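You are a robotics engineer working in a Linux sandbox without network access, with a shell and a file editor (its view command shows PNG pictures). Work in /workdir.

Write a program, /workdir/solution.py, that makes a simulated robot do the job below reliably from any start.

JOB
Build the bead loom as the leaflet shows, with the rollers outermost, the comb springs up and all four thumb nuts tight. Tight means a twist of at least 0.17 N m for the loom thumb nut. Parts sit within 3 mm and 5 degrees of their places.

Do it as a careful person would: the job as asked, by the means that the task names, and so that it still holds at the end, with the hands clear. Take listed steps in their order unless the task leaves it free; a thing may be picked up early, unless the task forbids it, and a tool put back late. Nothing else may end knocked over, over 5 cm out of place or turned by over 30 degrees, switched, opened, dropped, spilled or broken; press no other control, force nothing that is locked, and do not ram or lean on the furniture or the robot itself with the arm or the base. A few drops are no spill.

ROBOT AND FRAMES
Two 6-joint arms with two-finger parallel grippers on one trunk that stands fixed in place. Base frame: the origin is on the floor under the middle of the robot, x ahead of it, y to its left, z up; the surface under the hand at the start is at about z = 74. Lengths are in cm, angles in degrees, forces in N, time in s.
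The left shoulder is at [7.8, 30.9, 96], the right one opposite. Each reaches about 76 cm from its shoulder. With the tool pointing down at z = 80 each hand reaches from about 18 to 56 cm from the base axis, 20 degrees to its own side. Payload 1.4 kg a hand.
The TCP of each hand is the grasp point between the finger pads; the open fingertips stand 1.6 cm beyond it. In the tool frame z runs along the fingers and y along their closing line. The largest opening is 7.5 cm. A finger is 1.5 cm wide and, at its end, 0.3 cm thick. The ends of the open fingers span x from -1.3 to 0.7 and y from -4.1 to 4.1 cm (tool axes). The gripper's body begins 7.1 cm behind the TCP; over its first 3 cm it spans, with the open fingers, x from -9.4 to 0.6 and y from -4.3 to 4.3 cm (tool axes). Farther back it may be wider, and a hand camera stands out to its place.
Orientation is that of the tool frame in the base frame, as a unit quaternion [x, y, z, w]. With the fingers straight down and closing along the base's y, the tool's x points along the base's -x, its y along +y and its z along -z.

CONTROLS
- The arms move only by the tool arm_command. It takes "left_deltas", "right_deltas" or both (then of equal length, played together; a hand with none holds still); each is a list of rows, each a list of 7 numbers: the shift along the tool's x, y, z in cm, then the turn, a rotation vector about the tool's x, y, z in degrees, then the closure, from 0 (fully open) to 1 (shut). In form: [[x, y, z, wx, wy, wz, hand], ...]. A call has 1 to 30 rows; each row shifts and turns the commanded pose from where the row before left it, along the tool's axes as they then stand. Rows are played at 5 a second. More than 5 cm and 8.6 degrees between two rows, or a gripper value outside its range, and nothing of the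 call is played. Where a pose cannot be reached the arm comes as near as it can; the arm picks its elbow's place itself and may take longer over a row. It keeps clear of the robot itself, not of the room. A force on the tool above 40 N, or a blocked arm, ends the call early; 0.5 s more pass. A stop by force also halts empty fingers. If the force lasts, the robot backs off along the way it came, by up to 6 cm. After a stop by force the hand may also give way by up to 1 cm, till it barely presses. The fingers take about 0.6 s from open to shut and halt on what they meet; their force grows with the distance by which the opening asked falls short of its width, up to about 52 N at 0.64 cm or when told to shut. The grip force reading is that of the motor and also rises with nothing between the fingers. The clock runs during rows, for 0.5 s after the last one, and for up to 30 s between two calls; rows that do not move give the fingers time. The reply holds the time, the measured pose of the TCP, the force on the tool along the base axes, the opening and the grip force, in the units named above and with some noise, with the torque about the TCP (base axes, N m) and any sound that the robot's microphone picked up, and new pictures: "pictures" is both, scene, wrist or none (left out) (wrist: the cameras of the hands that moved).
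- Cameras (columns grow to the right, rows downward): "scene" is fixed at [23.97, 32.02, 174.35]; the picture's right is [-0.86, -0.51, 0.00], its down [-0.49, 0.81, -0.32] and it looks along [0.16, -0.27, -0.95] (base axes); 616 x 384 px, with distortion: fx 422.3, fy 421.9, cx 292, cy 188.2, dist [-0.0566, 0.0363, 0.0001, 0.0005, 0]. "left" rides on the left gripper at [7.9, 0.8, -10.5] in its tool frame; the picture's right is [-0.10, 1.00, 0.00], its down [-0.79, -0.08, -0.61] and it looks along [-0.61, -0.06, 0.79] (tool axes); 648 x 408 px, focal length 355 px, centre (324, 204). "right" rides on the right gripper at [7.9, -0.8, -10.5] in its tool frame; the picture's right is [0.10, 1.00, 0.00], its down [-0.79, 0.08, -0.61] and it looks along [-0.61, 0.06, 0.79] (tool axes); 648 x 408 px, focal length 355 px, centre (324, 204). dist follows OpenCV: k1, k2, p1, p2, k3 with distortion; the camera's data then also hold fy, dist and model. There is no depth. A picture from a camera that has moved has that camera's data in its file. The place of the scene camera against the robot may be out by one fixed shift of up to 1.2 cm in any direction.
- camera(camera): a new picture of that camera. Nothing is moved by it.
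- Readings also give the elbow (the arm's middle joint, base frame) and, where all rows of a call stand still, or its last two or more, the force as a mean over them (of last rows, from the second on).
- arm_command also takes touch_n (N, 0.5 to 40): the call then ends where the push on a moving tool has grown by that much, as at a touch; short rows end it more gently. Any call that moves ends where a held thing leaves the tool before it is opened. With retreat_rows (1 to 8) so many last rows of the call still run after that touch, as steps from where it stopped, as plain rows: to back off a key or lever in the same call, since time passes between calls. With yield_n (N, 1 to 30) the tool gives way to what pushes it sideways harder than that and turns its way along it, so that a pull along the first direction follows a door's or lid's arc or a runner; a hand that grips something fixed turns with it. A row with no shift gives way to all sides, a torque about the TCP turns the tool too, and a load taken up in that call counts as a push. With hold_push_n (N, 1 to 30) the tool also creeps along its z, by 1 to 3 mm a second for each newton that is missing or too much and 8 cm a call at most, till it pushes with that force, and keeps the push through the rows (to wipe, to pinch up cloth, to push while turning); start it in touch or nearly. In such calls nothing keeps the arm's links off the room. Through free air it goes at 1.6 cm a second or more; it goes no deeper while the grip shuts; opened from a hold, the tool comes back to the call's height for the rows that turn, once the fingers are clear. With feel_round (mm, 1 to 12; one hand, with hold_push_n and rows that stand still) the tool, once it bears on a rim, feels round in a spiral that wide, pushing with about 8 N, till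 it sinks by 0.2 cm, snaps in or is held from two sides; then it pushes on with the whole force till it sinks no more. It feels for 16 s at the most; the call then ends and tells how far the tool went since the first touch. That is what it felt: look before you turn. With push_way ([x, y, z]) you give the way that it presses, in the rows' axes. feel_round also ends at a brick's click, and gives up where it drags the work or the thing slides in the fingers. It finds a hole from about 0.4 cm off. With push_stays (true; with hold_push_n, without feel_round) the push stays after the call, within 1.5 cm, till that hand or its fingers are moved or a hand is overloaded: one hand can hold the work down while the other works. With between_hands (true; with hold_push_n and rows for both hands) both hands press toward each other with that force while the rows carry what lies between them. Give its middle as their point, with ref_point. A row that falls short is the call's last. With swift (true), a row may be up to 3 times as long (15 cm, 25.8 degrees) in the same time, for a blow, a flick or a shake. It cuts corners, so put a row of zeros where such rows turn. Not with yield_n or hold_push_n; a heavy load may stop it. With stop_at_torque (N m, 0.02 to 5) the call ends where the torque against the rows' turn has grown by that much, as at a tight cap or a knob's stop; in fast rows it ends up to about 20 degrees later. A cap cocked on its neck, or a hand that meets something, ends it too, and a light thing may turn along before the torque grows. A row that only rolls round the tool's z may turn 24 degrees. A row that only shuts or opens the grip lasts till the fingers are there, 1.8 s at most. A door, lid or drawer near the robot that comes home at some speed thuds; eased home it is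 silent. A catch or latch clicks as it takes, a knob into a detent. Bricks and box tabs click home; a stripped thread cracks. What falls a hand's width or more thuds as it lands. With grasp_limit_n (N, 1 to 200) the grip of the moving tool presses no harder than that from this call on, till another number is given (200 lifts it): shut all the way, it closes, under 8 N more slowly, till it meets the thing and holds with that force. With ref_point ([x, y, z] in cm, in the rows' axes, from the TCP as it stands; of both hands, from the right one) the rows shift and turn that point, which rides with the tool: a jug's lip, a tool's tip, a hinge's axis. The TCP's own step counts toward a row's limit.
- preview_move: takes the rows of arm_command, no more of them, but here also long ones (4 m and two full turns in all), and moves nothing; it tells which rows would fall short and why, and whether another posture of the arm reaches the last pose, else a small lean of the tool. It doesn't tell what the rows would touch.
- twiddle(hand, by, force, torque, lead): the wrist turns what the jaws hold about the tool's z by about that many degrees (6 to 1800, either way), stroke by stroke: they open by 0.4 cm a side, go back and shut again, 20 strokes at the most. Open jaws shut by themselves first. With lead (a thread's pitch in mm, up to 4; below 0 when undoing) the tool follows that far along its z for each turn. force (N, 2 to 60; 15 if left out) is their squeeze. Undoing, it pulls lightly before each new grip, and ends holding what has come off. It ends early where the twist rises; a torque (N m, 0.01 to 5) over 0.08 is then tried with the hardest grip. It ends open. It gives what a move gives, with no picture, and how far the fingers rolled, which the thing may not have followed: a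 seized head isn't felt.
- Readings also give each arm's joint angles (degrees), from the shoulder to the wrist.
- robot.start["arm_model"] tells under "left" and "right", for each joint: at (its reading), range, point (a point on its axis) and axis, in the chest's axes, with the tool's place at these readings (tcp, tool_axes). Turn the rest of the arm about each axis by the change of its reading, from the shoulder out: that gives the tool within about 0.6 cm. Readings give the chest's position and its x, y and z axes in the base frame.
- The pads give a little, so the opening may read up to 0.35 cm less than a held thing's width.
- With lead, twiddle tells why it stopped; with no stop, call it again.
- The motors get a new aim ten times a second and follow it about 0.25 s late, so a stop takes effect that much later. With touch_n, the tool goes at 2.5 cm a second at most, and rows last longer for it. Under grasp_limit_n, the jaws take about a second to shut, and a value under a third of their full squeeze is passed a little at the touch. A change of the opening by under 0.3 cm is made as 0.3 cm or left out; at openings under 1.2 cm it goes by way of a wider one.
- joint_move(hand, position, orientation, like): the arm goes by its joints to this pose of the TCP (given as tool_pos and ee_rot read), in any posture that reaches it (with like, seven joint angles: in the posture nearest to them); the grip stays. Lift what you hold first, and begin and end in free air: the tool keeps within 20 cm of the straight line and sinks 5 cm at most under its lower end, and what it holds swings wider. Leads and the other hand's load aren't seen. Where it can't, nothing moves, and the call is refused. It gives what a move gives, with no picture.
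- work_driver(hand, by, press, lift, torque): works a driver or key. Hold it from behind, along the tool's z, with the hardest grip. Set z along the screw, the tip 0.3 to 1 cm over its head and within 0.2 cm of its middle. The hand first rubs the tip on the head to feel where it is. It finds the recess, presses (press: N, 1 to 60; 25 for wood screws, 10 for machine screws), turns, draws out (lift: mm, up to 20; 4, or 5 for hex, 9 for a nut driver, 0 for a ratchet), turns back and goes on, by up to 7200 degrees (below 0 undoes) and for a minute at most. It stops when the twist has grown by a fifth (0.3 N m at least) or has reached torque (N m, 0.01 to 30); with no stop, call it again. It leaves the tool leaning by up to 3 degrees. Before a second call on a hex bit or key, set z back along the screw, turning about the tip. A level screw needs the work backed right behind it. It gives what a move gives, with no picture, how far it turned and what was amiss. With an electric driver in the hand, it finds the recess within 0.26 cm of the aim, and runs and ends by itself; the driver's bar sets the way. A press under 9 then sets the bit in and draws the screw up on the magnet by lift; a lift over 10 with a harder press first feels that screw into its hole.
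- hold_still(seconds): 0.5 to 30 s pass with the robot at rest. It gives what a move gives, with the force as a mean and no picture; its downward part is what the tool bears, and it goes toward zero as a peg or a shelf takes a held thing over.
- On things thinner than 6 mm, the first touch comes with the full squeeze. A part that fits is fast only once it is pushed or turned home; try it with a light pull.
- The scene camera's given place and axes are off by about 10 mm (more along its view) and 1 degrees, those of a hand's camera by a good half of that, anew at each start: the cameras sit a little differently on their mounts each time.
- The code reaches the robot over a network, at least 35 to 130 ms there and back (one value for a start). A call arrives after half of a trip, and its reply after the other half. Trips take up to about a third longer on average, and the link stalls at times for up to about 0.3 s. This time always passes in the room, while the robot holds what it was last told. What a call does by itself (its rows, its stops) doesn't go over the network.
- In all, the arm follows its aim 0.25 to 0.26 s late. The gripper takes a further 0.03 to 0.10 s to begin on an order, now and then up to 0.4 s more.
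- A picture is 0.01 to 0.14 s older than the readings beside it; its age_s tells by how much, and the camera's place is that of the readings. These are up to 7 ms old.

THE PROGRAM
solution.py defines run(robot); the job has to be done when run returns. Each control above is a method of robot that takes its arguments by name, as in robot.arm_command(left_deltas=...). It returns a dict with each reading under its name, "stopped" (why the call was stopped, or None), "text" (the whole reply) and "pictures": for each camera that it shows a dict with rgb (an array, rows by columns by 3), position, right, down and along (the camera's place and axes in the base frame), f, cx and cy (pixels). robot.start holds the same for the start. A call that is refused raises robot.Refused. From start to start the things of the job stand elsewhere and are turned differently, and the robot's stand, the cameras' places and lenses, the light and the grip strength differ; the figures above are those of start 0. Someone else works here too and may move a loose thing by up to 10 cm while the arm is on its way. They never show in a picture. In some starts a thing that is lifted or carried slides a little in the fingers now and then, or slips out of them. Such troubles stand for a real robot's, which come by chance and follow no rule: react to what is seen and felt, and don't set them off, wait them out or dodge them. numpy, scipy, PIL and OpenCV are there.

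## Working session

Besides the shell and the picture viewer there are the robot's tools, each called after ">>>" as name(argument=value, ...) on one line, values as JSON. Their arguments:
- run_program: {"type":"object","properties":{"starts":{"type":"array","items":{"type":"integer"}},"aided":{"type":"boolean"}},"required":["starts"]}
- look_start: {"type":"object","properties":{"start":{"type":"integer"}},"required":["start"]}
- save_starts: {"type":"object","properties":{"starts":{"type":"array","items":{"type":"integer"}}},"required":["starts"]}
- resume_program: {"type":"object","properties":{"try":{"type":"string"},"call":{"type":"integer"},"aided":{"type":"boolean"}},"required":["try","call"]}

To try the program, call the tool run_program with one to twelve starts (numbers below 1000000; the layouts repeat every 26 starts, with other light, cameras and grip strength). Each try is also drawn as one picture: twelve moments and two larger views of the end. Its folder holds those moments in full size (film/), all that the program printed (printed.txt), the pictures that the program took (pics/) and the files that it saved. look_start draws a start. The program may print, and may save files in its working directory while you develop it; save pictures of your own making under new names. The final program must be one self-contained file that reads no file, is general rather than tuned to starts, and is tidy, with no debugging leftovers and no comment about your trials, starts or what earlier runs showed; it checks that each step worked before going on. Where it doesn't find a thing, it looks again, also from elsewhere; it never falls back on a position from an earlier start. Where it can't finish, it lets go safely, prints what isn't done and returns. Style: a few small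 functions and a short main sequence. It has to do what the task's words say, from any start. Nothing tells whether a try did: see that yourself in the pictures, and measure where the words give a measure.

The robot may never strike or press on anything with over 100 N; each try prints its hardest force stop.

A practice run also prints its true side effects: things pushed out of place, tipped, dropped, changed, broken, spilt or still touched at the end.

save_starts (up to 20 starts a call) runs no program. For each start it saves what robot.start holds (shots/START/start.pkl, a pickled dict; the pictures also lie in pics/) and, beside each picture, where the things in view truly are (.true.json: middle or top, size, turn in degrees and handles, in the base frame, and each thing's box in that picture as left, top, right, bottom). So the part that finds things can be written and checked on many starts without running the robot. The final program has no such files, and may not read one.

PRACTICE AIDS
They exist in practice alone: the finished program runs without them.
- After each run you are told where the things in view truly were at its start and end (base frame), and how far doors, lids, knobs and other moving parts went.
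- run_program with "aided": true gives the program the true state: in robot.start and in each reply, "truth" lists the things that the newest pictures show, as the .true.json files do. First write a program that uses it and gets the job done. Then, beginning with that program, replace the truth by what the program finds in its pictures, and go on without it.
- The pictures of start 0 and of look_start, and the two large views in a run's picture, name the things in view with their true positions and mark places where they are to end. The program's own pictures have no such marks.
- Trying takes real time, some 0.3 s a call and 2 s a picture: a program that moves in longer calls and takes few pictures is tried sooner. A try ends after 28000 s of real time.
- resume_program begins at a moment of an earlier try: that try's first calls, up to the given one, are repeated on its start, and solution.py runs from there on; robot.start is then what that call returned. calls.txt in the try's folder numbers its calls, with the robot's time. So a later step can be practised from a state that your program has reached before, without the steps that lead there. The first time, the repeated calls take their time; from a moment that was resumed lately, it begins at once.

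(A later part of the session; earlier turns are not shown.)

```bash
cd /workdir; cat src/d_hand.py src/f_plan.py
```

```text
# ---------------------------------------------------------------- the hand

OPEN = 7.5
FINGERTIPS = (0, 0, 1.6)


def finger(side):
    """A finger whose pad lies at y = 0 and whose back is towards that side."""
    tip = [(0.65, 0, 1.6), (0.65, 0.3, 1.6), (-0.81, 0, 1.6), (-0.81, 0.3, 1.6)]
    knee = [(0.62, 0.05, -1.0), (0.62, 0.72, -1.0), (-2.93, 0.1, -1.0), (-2.93, 0.6, -1.0)]
    root = [(0.6, 0.15, -4.6), (0.6, 2.21, -4.6), (-5.87, 0.23, -4.6), (-5.87, 2.0, -4.6)]
    pieces = [np.array(tip + knee), np.array(knee + root), box((-9, 0.7), (0.1, 2.45), (-7.1, -4.6))]
    return Shape([piece * [1, side, 1] for piece in pieces], step=0.45)


FINGERS = {side: finger(side) for side in (-1, 1)}
PALM = Shape([box((-9.4, 0.8), 4.8, (-10.1, -6.4))], step=1.5)
CAMERA_POINTS = np.array(list(itertools.product((6.6, 8.4, 10.2), (-2.4, -1.2, 0, 1.2, 2.4), (-13, -11, -9))))
WRIST_POINTS = np.vstack([rod(4.5, -26, -11, 8), circle(7.0, -16.6, 16)]) - [4.4, 0, 0]
SIGHT_LINE = np.linspace([7.9, 0, -10.5], [1.6, 0, -1.2], 10)     # from the camera towards the fingertips


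def hand_bodies(tool, gap):
    return [(PALM, tool)] + [(shape, tool @ shift(y=side * gap / 2)) for side, shape in FINGERS.items()]


def hand_points(gap):
    """Points all over the hand and its camera, in the tool's frame."""
    clouds = [carry(pose, np.vstack([shape.corners, shape.edges[shape.edges[:, Z] > -1.5, :3], shape.edges[::4, :3]]))
              for shape, pose in hand_bodies(np.eye(4), gap)]
    return np.vstack(clouds + [CAMERA_POINTS, WRIST_POINTS])


def finger_outline(gap, camera_y):
    """The fingers' edges that stand out against the table in the hand's own camera."""
    lines = []
    for side in (-1, 1):
        edges = [((0.63, 0.31, 1.45), (0.63, 0.72, -0.85)), ((0.63, 0.72, -1.0), (0.64, 2.21, -4.6)),
                 ((0.63, 0.05, 1.6), (0.63, 0.26, 1.6))]
        if gap / 2 - side * camera_y > 0.6:
            edges += [((-0.83, 0.01, 1.59), (-5.67, 0.23, -4.46)), ((0.63, 0.01, 1.6), (-0.83, 0.01, 1.59))]
        for ends in edges:
            start, end = (np.array(ends) + [0, gap / 2, 0]) * [1, side, 1]
            lines.append(edge_samples(start, end, np.zeros(3), np.zeros(3), 0.25))
    return np.vstack(lines)


def fit_camera_mount(views, gaps, mount):
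    """The camera's pose in the tool's frame, from pictures of the fingers at several gaps."""
    outlines = [finger_outline(gap, mount[Y, 3]) for gap in gaps]

    def pixels(steps, view, outline):
        return view.project(carry(view.eye @ inv(twist(steps) @ mount), outline[:, :3]))

    def nearness(view):
        contrast = norm(np.dstack(np.gradient(cv2.GaussianBlur(view.image, (0, 0), 1), axis=(0, 1))), axis=2)
        grey = cv2.dilate(view.masks["grey"].astype(np.uint8), np.ones((7, 7)))
        return cv2.distanceTransform(((contrast < 4) | (grey == 0)).astype(np.uint8), cv2.DIST_L2, 3)

    spread = np.array([0.6, 0.6, 0.6, 0.7, 0.7, 0.7])
    maps, best = [nearness(view) for view in views], None
    for _ in range(4):
        step = np.zeros(6)
        for width, limit in ((1, 20), (0.4, 8), (0.15, 4)):
            steps = step + RANDOM.normal(size=(2500, 6)) * spread * width
            cost = sum(np.minimum(sample(near, pixels(steps, view, outline)), limit).mean(1)
                       for near, view, outline in zip(maps, views, outlines))
            step = steps[cost.argmin()]
        for reach in (6, 4, 3, 2, 2):
            found = []
            for view, outline in zip(views, outlines):
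                places, normals = view.edge_pixels(outline, view.eye @ inv(twist(step) @ mount))
                offsets, contrast = view.nearest_edges(places, normals, reach)
                found.append((view, outline[contrast > 8], (places + offsets[:, None] * normals)[contrast > 8], normals[contrast > 8]))
            fit = least_squares(lambda s: np.concatenate([((pixels(s, v, o) - p) * n).sum(1) for v, o, p, n in found] + [0.2 * s / spread]),
                                step, loss="cauchy", f_scale=reach / 5)
            step = fit.x
        share = (abs(fit.fun[:-6]) < 0.7).sum() / sum(map(len, outlines))
        if best is None or share > best[0]:
            best = share, twist(step) @ mount
        if share > 0.8:
            break
    return best


# ---------------------------------------------------------------- planning

ROBOT_STAND = Shape([box((-10, 12.5), 60, (60, 90)), box((-10, 18.5), 60, (60, 82))], step=20)
NEAREST_WRIST = 26.3
HOVER = 4.0
MARGIN = 0.75
REGRIP_COST = 5.0
STROKE_STEP = 7.5
FIRST_TURN = 70
AWKWARD_PICKS = [(0.6, 0.35, 0), (3, MARGIN, 20), (3, MARGIN, -20), (5, MARGIN, 40), (5, MARGIN, -40)]   # cost, margin, skew


def clearance(clouds, bodies, enough=1.0):
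    """The least distance, up to `enough`, between each cloud of points and the bodies."""
    least = np.full(clouds.shape[:-1], enough)
    lows, highs = clouds.min((0, 1)), clouds.max((0, 1))
    for shape, pose in bodies:
        corners = carry(pose, shape.corners)
        low, high = corners.min(0) - enough, corners.max(0) + enough
        if (low < highs).all() and (high > lows).all():
            near = ((clouds > low) & (clouds < high)).all(-1)
            least[near] = np.minimum(least[near], shape.distances(carry(inv(pose), clouds[near])).min(-1))
    return least.min(-1)


def way_up(tool):
    """The steepest direction in which the hand can draw off without its pads touching the part."""
    closing = tool[..., :3, Y]
    return unit([0, 0, 1] - closing * closing[..., 2:])


def raised(tool, height):
    return shift(*np.moveaxis(way_up(tool) * height, -1, 0)) @ tool


def approach_gap(width, margin=MARGIN):
    return np.minimum(width + 2 * margin, OPEN)


@dataclass
class Holds:
    """For each way to hold a part: its cost, the tool's pose, the gap on the way in, and the part's pose in the hand."""
    costs: np.ndarray
    tools: np.ndarray
    gaps: np.ndarray
    held: np.ndarray

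    def improve(self, other, extra):
        better = other.costs + extra < self.costs
        self.costs[better] = other.costs[better] + extra
        self.tools[better], self.gaps[better], self.held[better] = other.tools[better], other.gaps[better], other.held[better]


def posture_costs(arm, tools, least_room):
    """How awkward it is for the arm to come down to these poses."""
    lean = angle_between(tools[..., :3, Z], np.array([0, 0, -1]))
    usable = (lean < 66) & (abs(tools[..., Z, Y]) < 0.45) & ((tools @ inv(WRIST))[..., X, 3] > NEAREST_WRIST)
    room = np.full(lean.shape, -99.0)
    room[usable] = np.minimum(*[joint_room(arm.angles_for(raised(tools[usable], h))) for h in (0, HOVER)])
    costs = (lean / 40) ** 2 + 2 * np.clip(1 - room / 14, 0, 1) ** 2 + 6 * tools[..., Z, Y] ** 2
    return np.where(room < least_room, np.inf, costs)


def holds_on(arm, part, bodies, least_room, margin=MARGIN, skew=0):
    """The holds of an arm on a part. With a skew the fingers come down askew, and turn the part as they shut."""
    kind = part.kind
    square = part.pose @ kind.alike[:, None] @ kind.holds
    tools = about(shift(*np.moveaxis(spot(square @ shift(z=1.1)), -1, 0)), turn(Z, skew)) @ square
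    gaps = approach_gap(kind.widths, margin + abs(skew) / 30)
    floor = min(TABLE, carry(part.pose, kind.shape.corners)[:, Z].min())
    sight = angle_between(tools[..., :3, :3] @ unit(SIGHT_LINE[0] - SIGHT_LINE[-1]), np.array([0, 0, 1]))
    costs = posture_costs(arm, tools, least_room) + ((sight - 38) / (40 if part.seat is None else 20)) ** 2
    if kind is NUTS and part.seat is not None:
        # a nut gets its first turn in the hold in which it is put on
        costs = np.mean([np.roll(costs.reshape(2, 36, -1), step, 1) for step in range(FIRST_TURN // 10 + 1)], 0).reshape(costs.shape)
    costs[costs > np.sort(costs, 0)[:12][-1]] = np.inf
    for gap in set(gaps):
        chosen = np.isfinite(costs) & (gaps == gap)
        if chosen.any():
            clouds = carry(tools[chosen], hand_points(gap))
            free = clearance(clouds, bodies + [part.body] * (skew != 0))
            above = clouds[..., Z].min(1) - floor
            tight = 3 * np.clip(1 - free / 0.6, 0, 1) ** 2 + np.clip(1 - above / 0.3, 0, 1)
            hidden = clearance(carry(tools[chosen], SIGHT_LINE), bodies) < 0.2
            costs[chosen] += np.where((free > 0.05) & (above > 0.1), tight + 2 * hidden, np.inf)
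    best = costs.argmin(0), np.arange(len(gaps))
    return Holds(costs[best], tools[best], gaps, inv(square[best]) @ part.pose)


def picks_of(arm, part, bodies):
    """The holds on a part that lies somewhere, with the ones that are harder to take where it lies awkwardly."""
    holds = holds_on(arm, part, bodies, 2.0)
    for extra, margin, skew in AWKWARD_PICKS:
        if (holds.costs + part.kind.costs).min() > extra + 0.5:
            holds.improve(holds_on(arm, part, bodies, 2.0, margin, skew), extra)
    return holds


@dataclass
class Transfer:
    """One pick and one put with the same hold. Without a seat, the part is only set down for a new hold."""
    arm: Arm
    part: Part
    width: float
    gap: float
    pick: np.ndarray    # the tool's pose at the part
    held: np.ndarray    # the part's pose in the hand
    goal: np.ndarray    # the part's pose in the end
    seat: int
    cost: float


def best_transfer(bench, part, tables, place, seat=None):
    """The cheapest direct transfer between two places. After trouble, chance has a share in the choice."""
    options = []
    for arm in bench.arms:
        picks, puts = tables(arm, part), tables(arm, place)
        costs = picks.costs + puts.costs + part.kind.costs
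        i = (costs + bench.troubles * RANDOM.uniform(0, 0.5, len(costs))).argmin()
        options.append(Transfer(arm, part, part.kind.widths[i], picks.gaps[i], picks.tools[i], picks.held[i],
                                puts.tools[i] @ picks.held[i], seat, costs[i] + bench.troubles * RANDOM.uniform(0, 0.7)))
    return min(options, key=lambda transfer: transfer.cost)


def table_of_holds(bench, bodies_for):
    """A function that gives an arm's holds on a part or at a place, and works each out only once."""
    @functools.cache
    def tables(arm, part):
        if part in bench.parts:
            return picks_of(arm, part, bodies_for(part))
        return holds_on(arm, part, bodies_for(part), 5.0)
    return tables


def plan_next(bench, kind):
    """The transfer to make next so that all loose parts of a kind get to their seats most easily."""
    parts = sorted(bench.loose(kind), key=lambda part: part.pose[X, 3])
    if not parts:
        raise Trouble(f"no loose {kind.name} is to be seen")
    seats = {seat: Part(kind, bench.base @ kind.seats[seat], seat) for seat in bench.free_seats(kind)}
    now = table_of_holds(bench, lambda part: bench.bodies(part) if part in parts else bench.bodies(*parts))
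    later = table_of_holds(bench, lambda part: bench.bodies(*parts))

    def cost(part, seat, tables):
        ends = sum(min(tables(arm, end).costs.min() for arm in bench.arms) for end in (part, seats[seat]))
        return min(best_transfer(bench, part, tables, seats[seat]).cost, ends + REGRIP_COST, 99)

    def rest(part, seat):
        others = [other for other in parts if other is not part]
        return min(sum(cost(*pair, later) for pair in zip(others, order))
                   for order in itertools.permutations(set(seats) - {seat}))

    open_seats = [seat for seat in seats if seat < 2 or seat - 2 not in seats]
    in_the_way = [part for part in parts if bench.over_base(spot(part.pose))]
    part, seat = min(itertools.product(in_the_way or parts, open_seats),
                     key=lambda pair: cost(*pair, now) + rest(*pair) + 0.05 * parts.index(pair[0]))
    direct = best_transfer(bench, part, now, seats[seat], seat)
    if direct.cost < REGRIP_COST:
        return direct
    return plan_regrip(bench, part, seats[seat], direct)


def plan_regrip(bench, part, seated, direct):
    """The first transfer of the cheapest chain of transfers from where the part lies to its seat."""
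    tables = table_of_holds(bench, lambda _: bench.bodies(part))
    kind, best = part.kind, direct
    for rests in (kind.rests[:1], kind.rests):
        stops = [Part(kind, pose) for pose in bench.free_places(part, rests)]
        to_go = {stop: best_transfer(bench, stop, tables, seated).cost for stop in stops}
        if len(rests) > 1:
            good = [stop for stop in stops if np.isfinite(to_go[stop])]
            to_go = {stop: min([to_go[stop]] + [best_transfer(bench, stop, tables, other).cost + to_go[other] + REGRIP_COST / 2
                                                for other in good]) for stop in stops}
        for stop in stops:
            first = best_transfer(bench, part, tables, stop)
            first.cost += to_go[stop] + REGRIP_COST / 2
            best = min(best, first, key=lambda transfer: transfer.cost)
        if np.isfinite(best.cost):
            return best
    raise Trouble(f"no way to bring a {kind.name} to its place")


def plan_stroke(bench, nut):
    """An arm, and its tool's poses on a nut's seat along a clockwise stroke that is long and needs little lean."""
    seat, points, options = bench.base @ NUTS.seats[nut.seat], hand_points(approach_gap(NUTS.widths[0])), []
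    for arm, lean in itertools.product(bench.arms, np.arange(-36, 37, 4)):
        holds = turn(Z, -np.arange(0, 360, STROKE_STEP)) @ shift(z=0.013 * abs(lean) - 0.22) @ turn(Y, lean) @ DOWN @ shift(z=-1.6)
        costs = posture_costs(arm, seat @ holds, 4.0)
        if (usable := np.isfinite(costs)).any():
            costs[usable] += np.where(clearance(carry(seat @ holds[usable], points), bench.bodies(nut)) > 0.1, 0, np.inf)
        for count in range(4, 29, 2):
            strokes = (np.arange(len(holds))[:, None] + np.arange(count + 1)) % len(holds)
            totals = costs[strokes].mean(1) + 25 / count + bench.troubles * RANDOM.uniform(0, 0.3, len(strokes))
            options.append((totals.min(), arm, holds[strokes[totals.argmin()]]))
    cost, arm, holds = min(options, key=lambda option: option[0])
    if not np.isfinite(cost):
        raise Trouble("no hand can turn the thumb nut")
    return arm, holds


def plan_set_down(bench, arm):
    """A free place for the load, as the hand now holds it."""
    part = arm.load
    poses = (np.array(bench.free_places(part, part.kind.rests)).reshape(-1, 1, 4, 4) @ part.kind.alike).reshape(-1, 4, 4)
    tools = poses @ inv(part.held)
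    costs = posture_costs(arm, tools, 2.0)
    for index in costs.argsort()[:np.isfinite(costs).sum()]:
        cloud = carry(tools[index:index + 1], hand_points(approach_gap(part.width)))
        if cloud[..., Z].min() > TABLE and clearance(cloud, bench.bodies())[0] > 0:
            return poses[index]
    raise Trouble(f"no place to set the {part.kind.name} down")
```

```bash
cd /workdir; cat src/g_bench.py
```

```text
# ---------------------------------------------------------------- what lies on the bench

LYING = [(0.5, 0.5, 0.12, 0.8, 0.8, 6.0), (1.2, 1.2, 0.7, 4.0, 4.0, 10.0)]
CALIBRATION_VIEWS = [  # place on the base, then yaw from the arm's heading, pitch, roll and distance
    (0, 2, 0, 15, 0, 34), (0, 9, 55, 5, 0, 27), (0, 10, -60, 8, 0, 25), (2, -8, 0, 40, 0, 27),
    (0, -6, -35, 28, 15, 29), (-1, 11, 10, -3, -15, 24), (0, 3, 40, 30, -12, 24), (0, 11, -15, 25, 20, 23)]
SURVEY_VIEWS = [  # place relative to the base, on the arm's own side, and yaw from the arm's heading
    (-2, 31, 0), (11, 26, 0), (13, 8, 0), (-4, 42, -30), (-11, 12, -35), (7, 38, 25), (13, 15, -45),
    (-9, 28, 50), (-6, 52, 0), (13, 0, 35), (0, 22, -60), (-11, 0, 0), (4, 44, -50), (15, 22, 45)]


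def viewpoint(arm, target, yaw, pitch, roll, distance, bodies):
    """A reachable pose, near the one asked for, whose camera sees the target just clear of the fingertips."""
    heading = np.degrees(np.arctan2(*(np.array(target) - spot(arm.shoulder))[1::-1]))
    yaws, pitches, distances = np.meshgrid(np.arange(-60, 61, 15), np.arange(-30, 41, 5), np.arange(-3, 16, 3))
    change = ((yaws / 30) ** 2 + (pitches / 12) ** 2 + (distances / 6) ** 2).ravel()
    sight = spot(arm.mount) + (distance + distances.reshape(-1, 1)) * [-0.43, 0, 0.9]
    poses = shift(*target) @ pointing(heading + yaw + yaws.ravel(), pitch + pitches.ravel(), roll) @ shift(*-sight.T)
    angles = arm.angles_for(poses)
    usable = np.flatnonzero((joint_room(angles) > 3) & (angles[:, 2] < 135))
    for index in usable[change[usable].argsort()]:
        cloud = carry(poses[index:index + 1], arm.points())
        if cloud[..., Z].min() > TABLE + 10 and clearance(cloud, bodies, 3.0)[0] > 2.9:
            return poses[index]
    return None


def patches(mask, least):
    """The pixels of each connected patch of a mask, the largest first."""
    closed = cv2.morphologyEx(mask.astype(np.uint8), cv2.MORPH_CLOSE, np.ones((5, 5)))
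    count, labels = cv2.connectedComponents(cv2.morphologyEx(closed, cv2.MORPH_OPEN, np.ones((3, 3))))
    found = [np.argwhere(labels == label)[:, ::-1] for label in np.flatnonzero(np.bincount(labels.ravel()) >= least) if label]
    return sorted(found, key=len, reverse=True)


def find_on_patch(view, shape, colour, pixels, rests, height, bodies, spread=(0.6, 0.6, 0.1, 0.8, 0.8, 8)):
    """The best match of a body to a coloured patch, over its ways to lie on a top of that height."""
    best, mask = Match(LEVEL), view.blurred(colour, 1)
    unknown = view.cover([*view.hand, *bodies]) & ~view.masks[colour]
    mask = np.where(unknown, 0.5, mask).astype(np.float32)
    for rank, rest in enumerate(rests):
        middle = carry(rest, shape.centre)[0]
        places = view.on_plane(pixels[RANDOM.integers(len(pixels), size=(1500, 2))].mean(1), height + middle[Z])
        poses = shift(places[:, X], places[:, Y], height) @ turn(Z, RANDOM.uniform(0, 360, 1500)) @ shift(*-middle[:2]) @ rest
        fill = sample(mask, view.project(carry(poses, shape.core))).mean(1)
        for pose in poses[np.argsort(-fill)[:4]]:
            match = view.locate(shape, colour, pose, spread, bodies)
            if match.score > best.score + 0.05 * (rank > 0):
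                best = match
            if best.edges > 0.85 and best.colour > 0.85 and shape is not CHEEK:
                break
    return best


class Bench:
    """The two arms, and what they know of the things on the table."""

    def __init__(self, robot):
        self.robot, self.arms = robot, [Arm(robot, "left"), Arm(robot, "right")]
        self.base = self.room = self.rack = self.tray = None
        self.parts, self.working, self.lost_at, self.troubles = [], None, None, 0

    def loose(self, kind):
        return [part for part in self.parts if part.kind is kind and part.seat is None]

    def free_seats(self, kind):
        taken = {part.seat for part in self.parts if part.kind is kind}
        return [seat for seat in range(len(kind.seats)) if seat not in taken]

    def slack_nuts(self):
        return [part for part in self.parts if part.kind is NUTS and part.seat is not None and not part.tight]

    def bodies(self, *without):
        fixed = [(ROBOT_STAND, LEVEL), (ROOM, self.room), (BASE, self.base), (RACK, self.rack), (TRAY, self.tray)]
        parts = [part.body for part in self.parts if part not in without and part.held is None]
        return [(shape, pose) for shape, pose in fixed if pose is not None] + parts

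    def forget(self, part):
        self.parts.remove(part)
        self.lost_at = np.r_[spot(part.pose)[:2], TABLE]

    def over_base(self, point, margin=0):
        return (abs(carry(inv(self.base), point)[0, :2]) < BASE.corners.max(0)[:2] + margin).all()

    def free_places(self, part, rests):
        """Poses in which a part could be set down, on the base or before it, clear of all else."""
        tops = [(0, y, BASE_TOP) for y in (-4, 4)] + [(-11.5, y, 0) for y in (-6, 6)]
        yaws = [0] if part.kind is NUTS else np.arange(0, 360 / len(part.kind.alike[:2]), 30)
        shape, poses = part.kind.shape, []
        for (x, y, z), yaw, rest in itertools.product(tops, yaws, rests):
            pose = self.base @ shift(x, y, z) @ turn(Z, yaw) @ shift(*-carry(rest, shape.centre)[0, :2]) @ rest
            cloud = carry(pose, np.vstack([shape.corners, shape.edges[::3, :3]]))
            others = [body for body in self.bodies(part) if z == 0 or body[0] is not BASE]
            on_top = abs(carry(inv(self.base), cloud)[:, X] - x).max() < (5.5 if z else 4)
            if on_top and clearance(cloud[None], others, 1.5)[0] > 1.2:
                poses.append(pose)
        return poses

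    def arm_near(self, pose):
        return min(self.arms, key=lambda arm: norm(spot(pose) - spot(arm.shoulder)))

    def use(self, arm):
        """Makes this the working arm, and gets the other out of its way."""
        if self.working is not arm:
            if self.working is not None:
                self.park(self.working)
            self.working = arm

    def park(self, arm):
        arm.travel(arm.pose_at(FOLDED * [arm.side, 1, 1, 1, 1, 1]), self.bodies())

    def view_from(self, arm, target, yaw=0, pitch=10, roll=0, distance=33):
        pose = viewpoint(arm, target, yaw, pitch, roll, distance, self.bodies())
        if pose is None:
            return None
        self.use(arm)
        try:
            arm.travel(pose, self.bodies())
        except OutOfReach:
            return None
        return arm.look()

    def find_base(self, arm):
        """Looks over the middle of the table till the base shows, and fits the camera to the fingers there."""
        for x, y, yaw in [(43, 7, 0), (43, 7, 25), (40, 14, 0), (46, 0, 0), (43, 7, -25)]:
            target = (x, y, TABLE) if self.base is None else spot(self.base)
            view = self.view_from(arm, target, yaw * arm.side + 20 * arm.side, 15, 0, 42)
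            if view is None:
                continue
            arm.set_gap(2.6)
            narrow, gap = arm.look(), arm.gap
            arm.set_gap(OPEN)
            share, mount = fit_camera_mount([view, narrow], [arm.gap, gap], arm.mount)
            if share < 0.6:
                continue
            arm.mount = mount
            view = arm.look()
            matches = [find_on_patch(view, BASE, "wood", pixels, [LEVEL], TABLE, [], (1.5, 1.5, 1.5, 3, 3, 4))
                       for pixels in patches(view.masks["wood"], 6000)[:2]]
            match = max(matches, key=lambda m: m.score, default=Match(LEVEL))
            if match.edges > 0.75 and match.seen > 100 and match.colour > 0.7:
                pose = match.pose @ HALF_TURN[int(match.pose[X, X] < 0)]
                return view, pose
        raise Trouble("the base is not to be seen")

    def calibrate(self, arm):
        """Learns the arm's errors from pictures of the base, taken from all round."""
        view, pose = self.find_base(arm)
        if self.base is None:
            self.base = self.room = level(pose, TABLE)
        sightings = []

        def note(view, match):
            spread = inv(match.information + np.eye(6) * 0.01) * 0.12 + np.diag(np.repeat([0.04, 0.07], 3) ** 2)
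            sightings.append((arm.angles, inv(view.eye) @ match.pose @ shift(*BASE.centre), np.linalg.cholesky(inv(spread)).T))
            angles, seen, weights = map(np.array, zip(*sightings))

            def misses(errors):
                expected = inv(arm.pose_at(angles, errors) @ arm.mount) @ self.base @ shift(*BASE.centre)
                return (weights @ untwist(inv(seen) @ expected)[..., None]).ravel()
            fit = least_squares(lambda e: np.r_[np.arcsinh(misses(e) / 3) * 3, e / DOUBT], arm.errors)
            arm.errors = fit.x

        note(view, view.locate(BASE, "wood", pose, (1, 1, 1, 2, 2, 2), axes=pose))
        for extra, (x, y, yaw, pitch, roll, distance) in itertools.product((0, 20), CALIBRATION_VIEWS):
            if len(sightings) > len(CALIBRATION_VIEWS):
                break
            target = spot(self.base @ shift(x, y * arm.side, BASE_TOP))
            view = self.view_from(arm, target, (yaw + extra) * arm.side, pitch, roll * arm.side, distance)
            doubt = max(0.3, 2.0 / len(sightings))
            match = view and view.locate(BASE, "wood", self.base, np.repeat([doubt, 1.5 * doubt], 3), axes=self.base)
            if match and match.edges > 0.88 and match.seen > 60:
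                note(view, match)
        if len(sightings) < 5:
            raise Trouble("the base shows too badly to calibrate by")

    def on_table(self, point):
        x, y, z = carry(inv(self.room), point)[0]
        return -17.5 < x < 26 and x + abs(y) < 63 and abs(y) < 68 and -1 < z < 8

    def missing(self):
        return [kind for kind in KINDS if sum(part.kind is kind for part in self.parts) < len(kind.seats)]

    def locate_part(self, view, part, *spreads):
        """Fits a part near its known pose, and notes where it is. A cheek is also tried end for end."""
        kind, bodies = part.kind, self.bodies(part)
        match = view.locate_within(kind.shape, kind.colour, part.pose, spreads, bodies)
        if kind is CHEEKS and match.good:
            flipped = view.locate(CHEEK, kind.colour, match.pose @ HALF_TURN[1], spreads[0], bodies)
            part.proof += match.closeness - flipped.closeness
            if part.proof < 0:
                part.proof, match = -part.proof, flipped
        if match.good:
            part.pose = kind.nearest_alike(match.pose, part.pose)
        return match

    def loom(self):
        """The base with its cheeks as one shape, and the bodies of all other parts that lie somewhere."""
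        cheeks = [part for part in self.parts if part.kind is CHEEKS and part.seat is not None]
        others = [part.body for part in self.parts if part.held is None and part not in cheeks]
        return loom_shape(tuple(part.seat for part in cheeks)), others

    def move_base(self, pose):
        """Notes where the base is, and moves all that is on it to match."""
        moved = level(pose, TABLE)
        for part in self.parts:
            if part.held is None and self.over_base(spot(part.pose)):
                part.pose = moved @ inv(self.base) @ part.pose
        self.base = moved

    def locate_loom(self, view, *hiding):
        """The pose of the base with its cheeks as this picture shows it."""
        loom, others = self.loom()
        for spread in [(0.3, 0.3, 0.3, 0.5, 0.5, 1.0), (1.5, 1.5, 0.3, 0.5, 0.5, 4), (5, 5, 0.3, 0.5, 0.5, 12)]:
            match = view.locate(loom, "wood", self.base, spread, [*others, *hiding], axes=self.base)
            if match.good and match.edges > 0.55 + 0.05 * spread[0]:
                self.move_base(match.pose)
                return match.pose
        raise Trouble("the loom is not where it was")

    def find_loom(self):
        """Looks at the whole loom from above, from one side after another, till it shows."""
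        for yaw in (0, 35, -35, 60, -60):
            if view := self.view_from(self.working, spot(self.base), yaw, 15, 0, 38):
                with contextlib.suppress(Trouble):
                    return self.locate_loom(view)
                for pixels in patches(view.masks["wood"], 4000)[:1]:
                    match = find_on_patch(view, self.loom()[0], "wood", pixels, [LEVEL], TABLE, [], (2, 2, 0.3, 0.5, 0.5, 6))
                    if match.good and match.edges > 0.65:
                        self.move_base(max(match.pose @ HALF_TURN, key=lambda pose: pose[:3, X] @ self.base[:3, X]))
        raise Trouble("the loom is not to be seen")

    def find_holder(self, view, shape, colour, side):
        """The rack or the tray, on its side of the base."""
        pixels = np.argwhere(cv2.morphologyEx(view.masks["brown"].astype(np.uint8), cv2.MORPH_OPEN, np.ones((3, 3))))[:, ::-1]
        x, y, _ = carry(inv(self.room), view.on_plane(pixels, TABLE + 1.5)).T
        pixels = pixels[(abs(x) < 16) & (y * side > 18) & (y * side < 50)]
        if len(pixels) < 1200:
            return None
        spread, pitch = (1.0, 1.0, 0.05, 0.2, 0.2, 5), RACK_SLOTS[1, Y, 3] - RACK_SLOTS[0, Y, 3]
        first = find_on_patch(view, shape, colour, pixels, [LEVEL], TABLE, self.bodies(), spread)
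        others = [view.locate(shape, colour, first.pose @ shift(y=step), spread, self.bodies()) for step in (-pitch, pitch)]
        match = max(first, *others, key=lambda match: match.score)
        whole = view.shows(carry(match.pose, shape.core), []).mean() > 0.85
        return match.pose if whole and match.edges > (0.5 if shape is TRAY else 0.3) and match.seen > 60 else None

    def note_holders(self, view):
        if self.tray is None:
            self.tray = self.find_holder(view, TRAY, "brown", -1)
        if self.rack is None and (rack := self.find_holder(view, FULL_RACK, "any wood", 1)) is not None:
            cheeks = [Part(CHEEKS, rack @ slot) for slot in RACK_SLOTS]
            self.rack, self.parts = rack, self.parts + cheeks
            for _ in range(2):
                matches = [self.locate_part(view, cheek, (0.4, 0.4, 0.1, 0.3, 0.3, 2)) for cheek in cheeks]
                self.rack = shift(*np.mean([spot(cheek.pose) for cheek in cheeks] - spot(self.rack @ RACK_SLOTS), 0)) @ self.rack
            if not all(match.good for match in matches) or np.mean([match.edges for match in matches]) < 0.8:
                self.rack, self.parts = None, self.parts[:-4]

    def note_parts(self, view, least_share):
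        """Adds the parts that were not known and of which the picture shows that share."""
        for kind in self.missing():
            if kind is CHEEKS and self.rack is None:
                continue
            known = [part.body for part in self.parts if part.kind is kind] + [(BASE, self.base)] * (kind is CHEEKS)
            found = patches(view.masks[kind.colour] & ~view.cover(known, 5), 120)[:8]
            while found and kind in self.missing():
                pixels = found.pop(0)
                place = view.on_plane(pixels.mean(0)[None], TABLE + 1)
                if not self.on_table(place):
                    continue
                heights = [0.0] + [0.75] * (kind in (ROLLERS, COMBS)) + [BASE_TOP] * int(self.over_base(place[0], 2.5))
                match = max((find_on_patch(view, kind.shape, kind.colour, pixels, kind.rests, TABLE + height, self.bodies()) for height in heights),
                            key=lambda match: match.score)
                share = view.shows(carry(match.pose, kind.shape.core), []).mean()
                if match.good and match.edges > 0.8 * least_share and share >= least_share and self.is_new(kind, match.pose):
                    self.parts.append(Part(kind, match.pose))
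                    rest = pixels[~view.cover([self.parts[-1].body], 5)[pixels[:, 1], pixels[:, 0]]]
                    found += [rest] * (len(rest) > 150)

    def is_new(self, kind, pose):
        core = carry(pose, kind.shape.core)
        inside = [(shape.distances(carry(inv(other), core)).min(1) < 0).mean() for shape, other in self.bodies() if shape is not TRAY]
        return self.on_table(spot(pose)[None]) and max(inside) < 0.3

    def survey(self):
        """Looks over the table, from one place after another, till every part is known."""
        near, self.lost_at = self.lost_at, None
        views = [(arm, spot(self.room @ shift(x, y * arm.side)), yaw * arm.side)
                 for group in (SURVEY_VIEWS[:3], SURVEY_VIEWS[3:]) for arm in self.arms[::-1] for x, y, yaw in group]
        if near is not None:
            views.sort(key=lambda view: norm(view[1] - near))
            views = [(self.working, near, yaw) for yaw in (0, 40, -40)] + views
        for count, (arm, target, yaw) in enumerate(views * 2):
            if self.missing() and (view := self.view_from(arm, target, yaw)):
                self.note_parts(view, 0.85 if count < len(views) else 0.5)
                self.note_holders(view)
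        self.tell_ends()

    def tell_ends(self):
        """Looks at the loose cheeks till it is clear of each which end is which."""
        for yaw in (0, 25, -25, 50, -50):
            doubtful = [cheek for cheek in self.loose(CHEEKS) if cheek.proof < 0.15]
            if doubtful and (view := self.view_from(self.arm_near(doubtful[0].pose), spot(doubtful[0].pose), yaw, 20, 0, 28)):
                for cheek in doubtful:
                    self.locate_part(view, cheek, LYING[0])
```

```bash
cd /workdir; cat src/h_skills.py; cat dev/m10.py
```

```text
# ---------------------------------------------------------------- taking and putting

IN_HAND = [(0.04, 0.03, 0.04, 0.4, 0.3, 0.4), (0.2, 0.05, 0.2, 0.7, 0.7, 0.7), (0.3, 0.05, 0.3, 1, 4, 1), (1, 0.1, 1, 2, 18, 2)]
ON_LOOM = [(0.08, 0.08, 0.5, 2.0, 2.0, 2.0), (0.5, 0.5, 0.8, 6.0, 6.0, 8.0)]
LIGHT_GRIP, FULL_GRIP = 25, 200
MOST_TROUBLES = 12          # in a row, before the job is given up
SNUG, FREE, TIGHT = 0.1, 0.16, 0.33     # N m: the rise that ends a stroke, and what the wrist reads at a free and at a tight nut
STUD_TIP = 0.58             # how far above its seat a nut lies on the tip of its stud
AIMS = [(0, 0), (0.12, 0), (-0.12, 0), (0, 0), (0.22, 0), (-0.22, 0), (0, 0.08), (0, -0.08)]   # along the line of sight, and across


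def locate_load(arm, view, spreads=IN_HAND):
    """Finds anew how the hand holds its part."""
    part = arm.load
    if arm.gap < part.width - 0.6:
        raise Trouble(f"the {part.kind.name} has slipped out")
    match = view.locate_within(part.kind.shape, part.kind.colour, arm.tool @ part.held, spreads, axes=arm.tool)
    if match.good:
        part.held = inv(arm.tool) @ match.pose
    part.pose = arm.tool @ part.held


def take(bench, transfer):
    """Picks up the part, correcting the way down by what the hand's camera shows."""
    arm, part, kind = transfer.arm, transfer.part, transfer.part.kind
    hold, gap = inv(part.pose) @ transfer.pick, transfer.gap
    entry = carry(part.pose, kind.shape.core)[:, Z].max() + 0.15 - carry(transfer.pick, hand_points(gap))[:, Z].min()
    margin = min((gap - transfer.width) / 2, MARGIN)

    def sight():
        planned = part.pose
        if not bench.locate_part(arm.look(), part, *LYING).good:
            bench.forget(part)
            raise Trouble(f"the {kind.name} is not where it was")
        change = untwist(inv(planned) @ part.pose)
        if norm(change[:3]) > 1.5 or norm(change[3:]) > 10:
            raise Trouble(f"the {kind.name} lies otherwise than it seemed")
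        return part.pose @ hold

    bench.use(arm)
    arm.set_gap(gap)
    arm.travel(raised(transfer.pick, HOVER), bench.bodies())
    arm.glide(raised(sight(), entry + 0.6), 0.5)
    pick = sight()
    arm.settle(raised(pick, entry), FINGERTIPS, margin / 3, 0.4, 6, gently=arm.angles[2] < STRETCHED)
    if margin < 0.5:
        arm.sink(1.0)
    arm.glide(pick, 0.4)
    arm.settle(pick, FINGERTIPS, 0.17, tries=7, gently=True)
    miss = arm.misses(pick, FINGERTIPS)[0]
    if norm(miss[:2]) > 0.55 or miss[Z] < -0.45:
        raise Trouble(f"the fingers do not get round the {kind.name}")
    arm.set_gap(0, grasp_limit_n=FULL_GRIP)
    if not -0.5 < arm.gap - transfer.width < 0.25:
        raise Trouble(f"the fingers missed the {kind.name}")
    held = inv(arm.tool) @ pick @ transfer.held
    arm.load, part.width, part.held = part, arm.gap, shift(y=-carry(held, kind.shape.centre)[0, Y]) @ held
    arm.glide(shift(z=2.5) @ arm.tool, 0.5)
    locate_load(arm, arm.look(), IN_HAND[1:])


def height_over(arm, goal):
    return (arm.tool @ arm.load.held)[Z, 3] - goal[Z, 3]


def foot_of(arm):
    """The lowest point of the load's middle line, in the tool's frame."""
    part = arm.load
    pose = arm.tool @ part.held
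    return carry(inv(arm.tool), np.r_[spot(pose)[:2], carry(pose, part.kind.shape.corners)[:, Z].min()])[0]


def lower(arm, goal, entry, push, floor=-1.0):
    """From just above its entry, lowers the load till it is at the floor or goes no further under that push."""
    foot, force = foot_of(arm), 2
    arm.sink(height_over(arm, goal) - entry + 0.35)
    while force <= push and (height := height_over(arm, goal)) > floor + 0.15:
        inside = height + FLEX * force < entry - 0.2
        if inside:
            arm.press(shift(z=max(height - 0.6, floor, -0.3)) @ goal @ inv(arm.load.held), force, foot)
        elif force < 10:
            arm.bear(force, foot)
        force += 6 if height_over(arm, goal) > height - 0.12 else 0


def sight_seat(bench, arm, seat):
    """Finds the load in the hand and the loom in a new picture. Returns the load's pose in that seat."""
    view = arm.look()
    locate_load(arm, view)
    return arm.load.kind.nearest_alike(bench.locate_loom(view, arm.load.body) @ seat, arm.load.pose)


def is_fast(bench, arm):
    """Tries the nut in the hand with a light pull: it is fast if the cap under it comes along."""
    nut = arm.load
    cap = min((part for part in bench.parts if part.kind is CAPS), key=lambda part: norm(spot(part.pose) - spot(nut.pose)))

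    def heights():
        match = arm.look().locate(CAP, CAPS.colour, cap.pose, (0.05, 0.05, 0.5, 1, 1, 1), [(NUT, arm.tool @ nut.held)])
        return np.array([match.pose[Z, 3], (arm.tool @ nut.held)[Z, 3]])

    before = heights()
    for _ in range(4):
        if (rise := (arm.tool @ nut.held)[Z, 3] - before[1]) < 0.3:
            arm.sink(rise - 0.45)
    cap_rise, nut_rise = heights() - before
    return cap_rise > 0.4 * nut_rise or nut_rise < 0.2


def start_thread(bench, arm):
    """Gives a nut that rests on its stud a first turn. If it has not caught, it is turned back and lifted."""
    start = arm.tool
    arm.screw(spot(start @ arm.load.held), np.arange(5, FIRST_TURN + 1, 5), stop_at_torque=SNUG)
    if is_fast(bench, arm):
        arm.sink(0.4)
        arm.bear(6, foot_of(arm))
        return True
    arm.glide(shift(z=0.5) @ start)
    return False


def insert(bench, arm, seat):
    """Brings the load down into its seat on the loom; where it sticks, it is lifted and aimed a little differently."""
    part, kind = arm.load, arm.load.kind
    sight = functools.partial(sight_seat, bench, arm, seat)

    def enter(entry, floor):
        goal = sight()
        for along, across in AIMS:
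            x, y = unit(spot(goal)[:2] - spot(arm.tool @ arm.mount)[:2])
            aim = shift(along * x - across * y, along * y + across * x, entry)
            for within in kind.within * np.linspace(1, 2, 7):
                if arm.settle(aim @ goal @ inv(part.held), foot_of(arm), within, 0.4, 8) == 0:
                    break
                goal = sight()
            lower(arm, goal, entry, kind.push, floor)
            low_enough = max(kind.drop + 0.25 * (height_over(arm, goal) < 0.15), floor + 0.3)
            goal = sight()
            if start_thread(bench, arm) if kind is NUTS else height_over(arm, goal) < low_enough:
                return
            arm.sink(height_over(arm, goal) - entry - 0.55)
            goal = sight()
        raise Trouble(f"the {kind.name} does not go into its place")

    goal = bench.base @ seat
    for _ in range(3):
        arm.travel(shift(z=min(kind.entries[0] + 2, HOVER)) @ goal @ inv(part.held), bench.bodies())
        goal = sight()
        if norm(spot(goal)[:2] - spot(part.pose)[:2]) < 1.2:
            break
    arm.glide(shift(z=kind.entries[0] + 0.55) @ goal @ inv(part.held), 0.4)
    for entry, following in zip(kind.entries, [*kind.entries[1:], -1.4]):
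        enter(entry, following + 0.4)


def let_go(arm):
    """Opens the fingers a little and draws the hand off."""
    part = arm.load
    arm.set_gap(approach_gap(part.width))
    part.pose, part.held, arm.load = arm.tool @ part.held, None, None
    arm.glide(raised(arm.tool, 3.0), 0.5)


def set_down(bench, arm, pose):
    """Sets the load down on a free top."""
    part = arm.load
    arm.travel(shift(z=2.0) @ pose @ inv(part.held), bench.bodies())
    locate_load(arm, arm.look())
    arm.glide(shift(z=0.8) @ pose @ inv(part.held), 0.4)
    arm.settle(pose @ inv(part.held), foot_of(arm), 0.2, 0.6, 4, gently=True)
    lower(arm, pose, 0.5, 2)
    let_go(arm)


def lay_down(bench):
    """The last resort for a load that has no proper place: it is lowered onto the mat before the base."""
    arm = bench.working
    lowest = carry(arm.tool, arm.points())[:, Z].min()
    place = spot(bench.base @ shift(-11.5, 0, 3))
    arm.travel(shift(*place - np.r_[spot(arm.tool)[:2], lowest]) @ arm.tool, bench.bodies())
    arm.sink(2.8)
    let_go(arm)


def seat_error(bench, part, seat):
    """How far, as shift and turn, the part is from that seat, as seen from the side."""
    for yaw in (0, 40, -40, 70, -70):
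        view = bench.view_from(bench.working, spot(bench.base @ part.kind.seats[seat]), yaw, 22, 0, 25)
        if view:
            goal = part.pose = bench.locate_loom(view) @ part.kind.seats[seat]
            if bench.locate_part(view, part, *ON_LOOM).edges > 0.7 and (part.kind is not CHEEKS or part.proof > 0.05):
                return untwist(inv(goal) @ part.pose)
    bench.forget(part)
    raise Trouble(f"the {part.kind.name} is not in its place")


def release(bench, arm, seat):
    """Lets go of the load in that seat, and checks by the camera that it stays there."""
    part = arm.load
    let_go(arm)
    part.proof = 0.0
    error = seat_error(bench, part, seat)
    if norm(error[:2]) > 0.25 or abs(error[Z]) > part.kind.proud or norm(error[3:]) > 4:
        raise Trouble(f"the {part.kind.name} does not sit right")
    part.seat, part.pose, bench.troubles = seat, bench.base @ part.kind.seats[seat], 0


def put(bench, transfer):
    """Fits the held part in its seat."""
    insert(bench, transfer.arm, inv(bench.base) @ transfer.goal)
    release(bench, transfer.arm, transfer.seat)


def twist_home(arm, point):
    """Turns a snug nut on in small, growing steps. True once it resists firmly, False if it proves to run free."""
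    twists, step = [], 2.5
    for firm in np.linspace(TIGHT, 0.8 * TIGHT, 12):
        twists.append(np.nan_to_num(arm.screw(point, np.array([0.5, 1]) * step)))
        step += 0.6 * (twists[-1] < TIGHT)
        if len(twists) > 2 and max(twists[-3:]) < FREE:
            return False
        if len(twists) > 2 and np.median(twists[-3:]) > firm:
            return True
    return False


def swing_back(arm, holds):
    """Takes the open fingers back over the top of the nut, to the first hold of the stroke."""
    reached = norm(untwist(inv(arm.tool) @ holds)[:, 3:], axis=1).argmin()
    back = np.r_[reached, reached, np.arange(reached, 0, -2), 0, 0, 0, 0, 0]
    lifts = np.r_[0.7, np.full(len(back) - 4, 1.4), 0.9, 0.4, 0]
    arm.follow(arm.angles_for(shift(z=lifts) @ holds[back]), swift=True)


def tighten(bench, nut):
    """Runs a nut down its stud in strokes with a light grip, and makes it tight with the full grip."""
    arm, holds = plan_stroke(bench, nut)
    gap, snug = approach_gap(NUTS.widths[0]), False

    def sight():
        view = arm.look()
        seat = bench.locate_loom(view) @ NUTS.seats[nut.seat]
        nut.pose = seat @ shift(z=np.clip(nut.pose[Z, 3] - seat[Z, 3], 0, STUD_TIP))
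        if not bench.locate_part(view, nut, ON_LOOM[0]).good:
            raise Trouble("the thumb nut does not show on its stud")
        height = np.clip(nut.pose[Z, 3] - seat[Z, 3], 0, STUD_TIP)
        return seat @ shift(z=height), height

    bench.use(arm)
    arm.set_gap(gap)
    arm.travel(raised(bench.base @ NUTS.seats[nut.seat] @ holds[0], 2.5), bench.bodies())
    arm.glide(sight()[0] @ holds[0], 0.4)
    for _ in range(int(10 * 360 / STROKE_STEP / len(holds)) + 3):
        place, height = sight()
        arm.settle(place @ holds[0], FINGERTIPS, 0.15, tries=4)
        arm.set_gap(0, grasp_limit_n=FULL_GRIP if snug else LIGHT_GRIP)
        if abs(arm.gap - NUTS.widths[0]) > 0.5:
            raise Trouble("the fingers missed the thumb nut")
        if snug:
            nut.tight, snug = twist_home(arm, spot(place)) and height < 0.3, False
        else:
            snug = not arm.screw(spot(place), np.arange(2, len(holds), 2) * STROKE_STEP, stop_at_torque=SNUG, swift=True) < 1.1 * SNUG
        arm.set_gap(gap)
        if nut.tight:
            arm.glide(raised(arm.tool, 2.0), 0.5)
            bench.troubles = 0
            return
        swing_back(arm, place @ holds)
    raise Trouble("the thumb nut does not get tight")


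def seat_under(bench, kind, pose):
    """The free seat into which a part in that pose has found its way, if any."""
    for seat in bench.free_seats(kind):
        miss = spot(pose) - spot(bench.base @ kind.seats[seat])
        if norm(miss[:2]) < 0.4 and miss[Z] < kind.entries[-1] - 0.25:
            return seat
    return None


def recover(bench):
    """After trouble: leaves the working hand empty and up, and finds again what has gone astray."""
    arm = bench.working
    part = arm.load
    arm.resync()
    if part is None:
        arm.set_gap(approach_gap(arm.gap) if arm.closure == 1 else arm.gap)
    elif (seat := seat_under(bench, part.kind, arm.tool @ part.held)) is not None:
        release(bench, arm, seat)
    elif arm.gap < part.width - 0.6:
        part.pose, arm.load = arm.tool @ part.held, None
        bench.forget(part)
    arm.rise()
    bench.find_loom()
    if arm.load:
        set_down(bench, arm, plan_set_down(bench, arm))
        arm.rise()
    for nut in bench.slack_nuts():
        seat_error(bench, nut, nut.seat)


def fit_one(bench, kind):
    """Moves a loose part to its seat, or to where it can be held better."""
    if bench.lost_at is not None or not bench.loose(kind):
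        bench.survey()
        bench.troubles += 3 * (not bench.loose(kind))
    transfer = plan_next(bench, kind)
    take(bench, transfer)
    if transfer.seat is None:
        set_down(bench, transfer.arm, transfer.goal)
        transfer.arm.rise()
    else:
        put(bench, transfer)


def fit_all(bench, kind):
    """Fits every part of a kind; whatever goes wrong is cleared up and planned anew. True if all are in."""
    troubled = False
    for _ in range(30):
        if bench.troubles > MOST_TROUBLES:
            break
        try:
            if troubled:
                recover(bench)
            troubled = False
            if bench.slack_nuts():
                tighten(bench, bench.slack_nuts()[0])
            elif bench.free_seats(kind):
                fit_one(bench, kind)
            else:
                return True
        except (Trouble, bench.robot.Refused) as trouble:
            print(f"{kind.name}: {trouble}")
            troubled, bench.troubles = True, bench.troubles + 1
    return False


# ---------------------------------------------------------------- the job

def get_ready(bench):
    """Calibrates both arms and looks over the table. True if that has worked."""
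    steps = [functools.partial(bench.park, bench.arms[1])]
    steps += [functools.partial(bench.calibrate, arm) for arm in bench.arms] + [bench.survey]
    for _ in range(4):
        try:
            for arm in bench.arms:
                arm.resync()
            while steps:
                steps[0]()
                steps.pop(0)
            return True
        except (Trouble, bench.robot.Refused) as trouble:
            print(f"getting ready: {trouble}")
    return False


def finish(bench):
    """Leaves both hands empty and clear of the work, and tells what is not done."""
    for arm in bench.arms:
        for step in [recover] * 2 + [lay_down]:
            with contextlib.suppress(Trouble, bench.robot.Refused):
                if arm.load:
                    step(bench)
        with contextlib.suppress(Trouble, bench.robot.Refused):
            if arm is bench.working:
                arm.set_gap(approach_gap(arm.gap) if arm.closure == 1 else arm.gap)
                bench.park(arm)
    undone = [f"{len(bench.free_seats(kind))} x {kind.name} not fitted" for kind in KINDS if bench.free_seats(kind)]
    undone += ["a thumb nut is not tight"] * len(bench.slack_nuts())
    print("Not done: " + ", ".join(undone) if undone else "The loom is built.")


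def run(robot):
    bench = Bench(robot)
    if get_ready(bench):
        for kind in KINDS:
            if not fit_all(bench, kind):
                break
    finish(bench)
def main(robot):
    TROUBLES[1]=16; MAXCALLS[0]=1900
    job(robot)
_gr=get_ready
def get_ready(b):
    r=_gr(b); show(b); checkpoint(b,'ready'); return r
```

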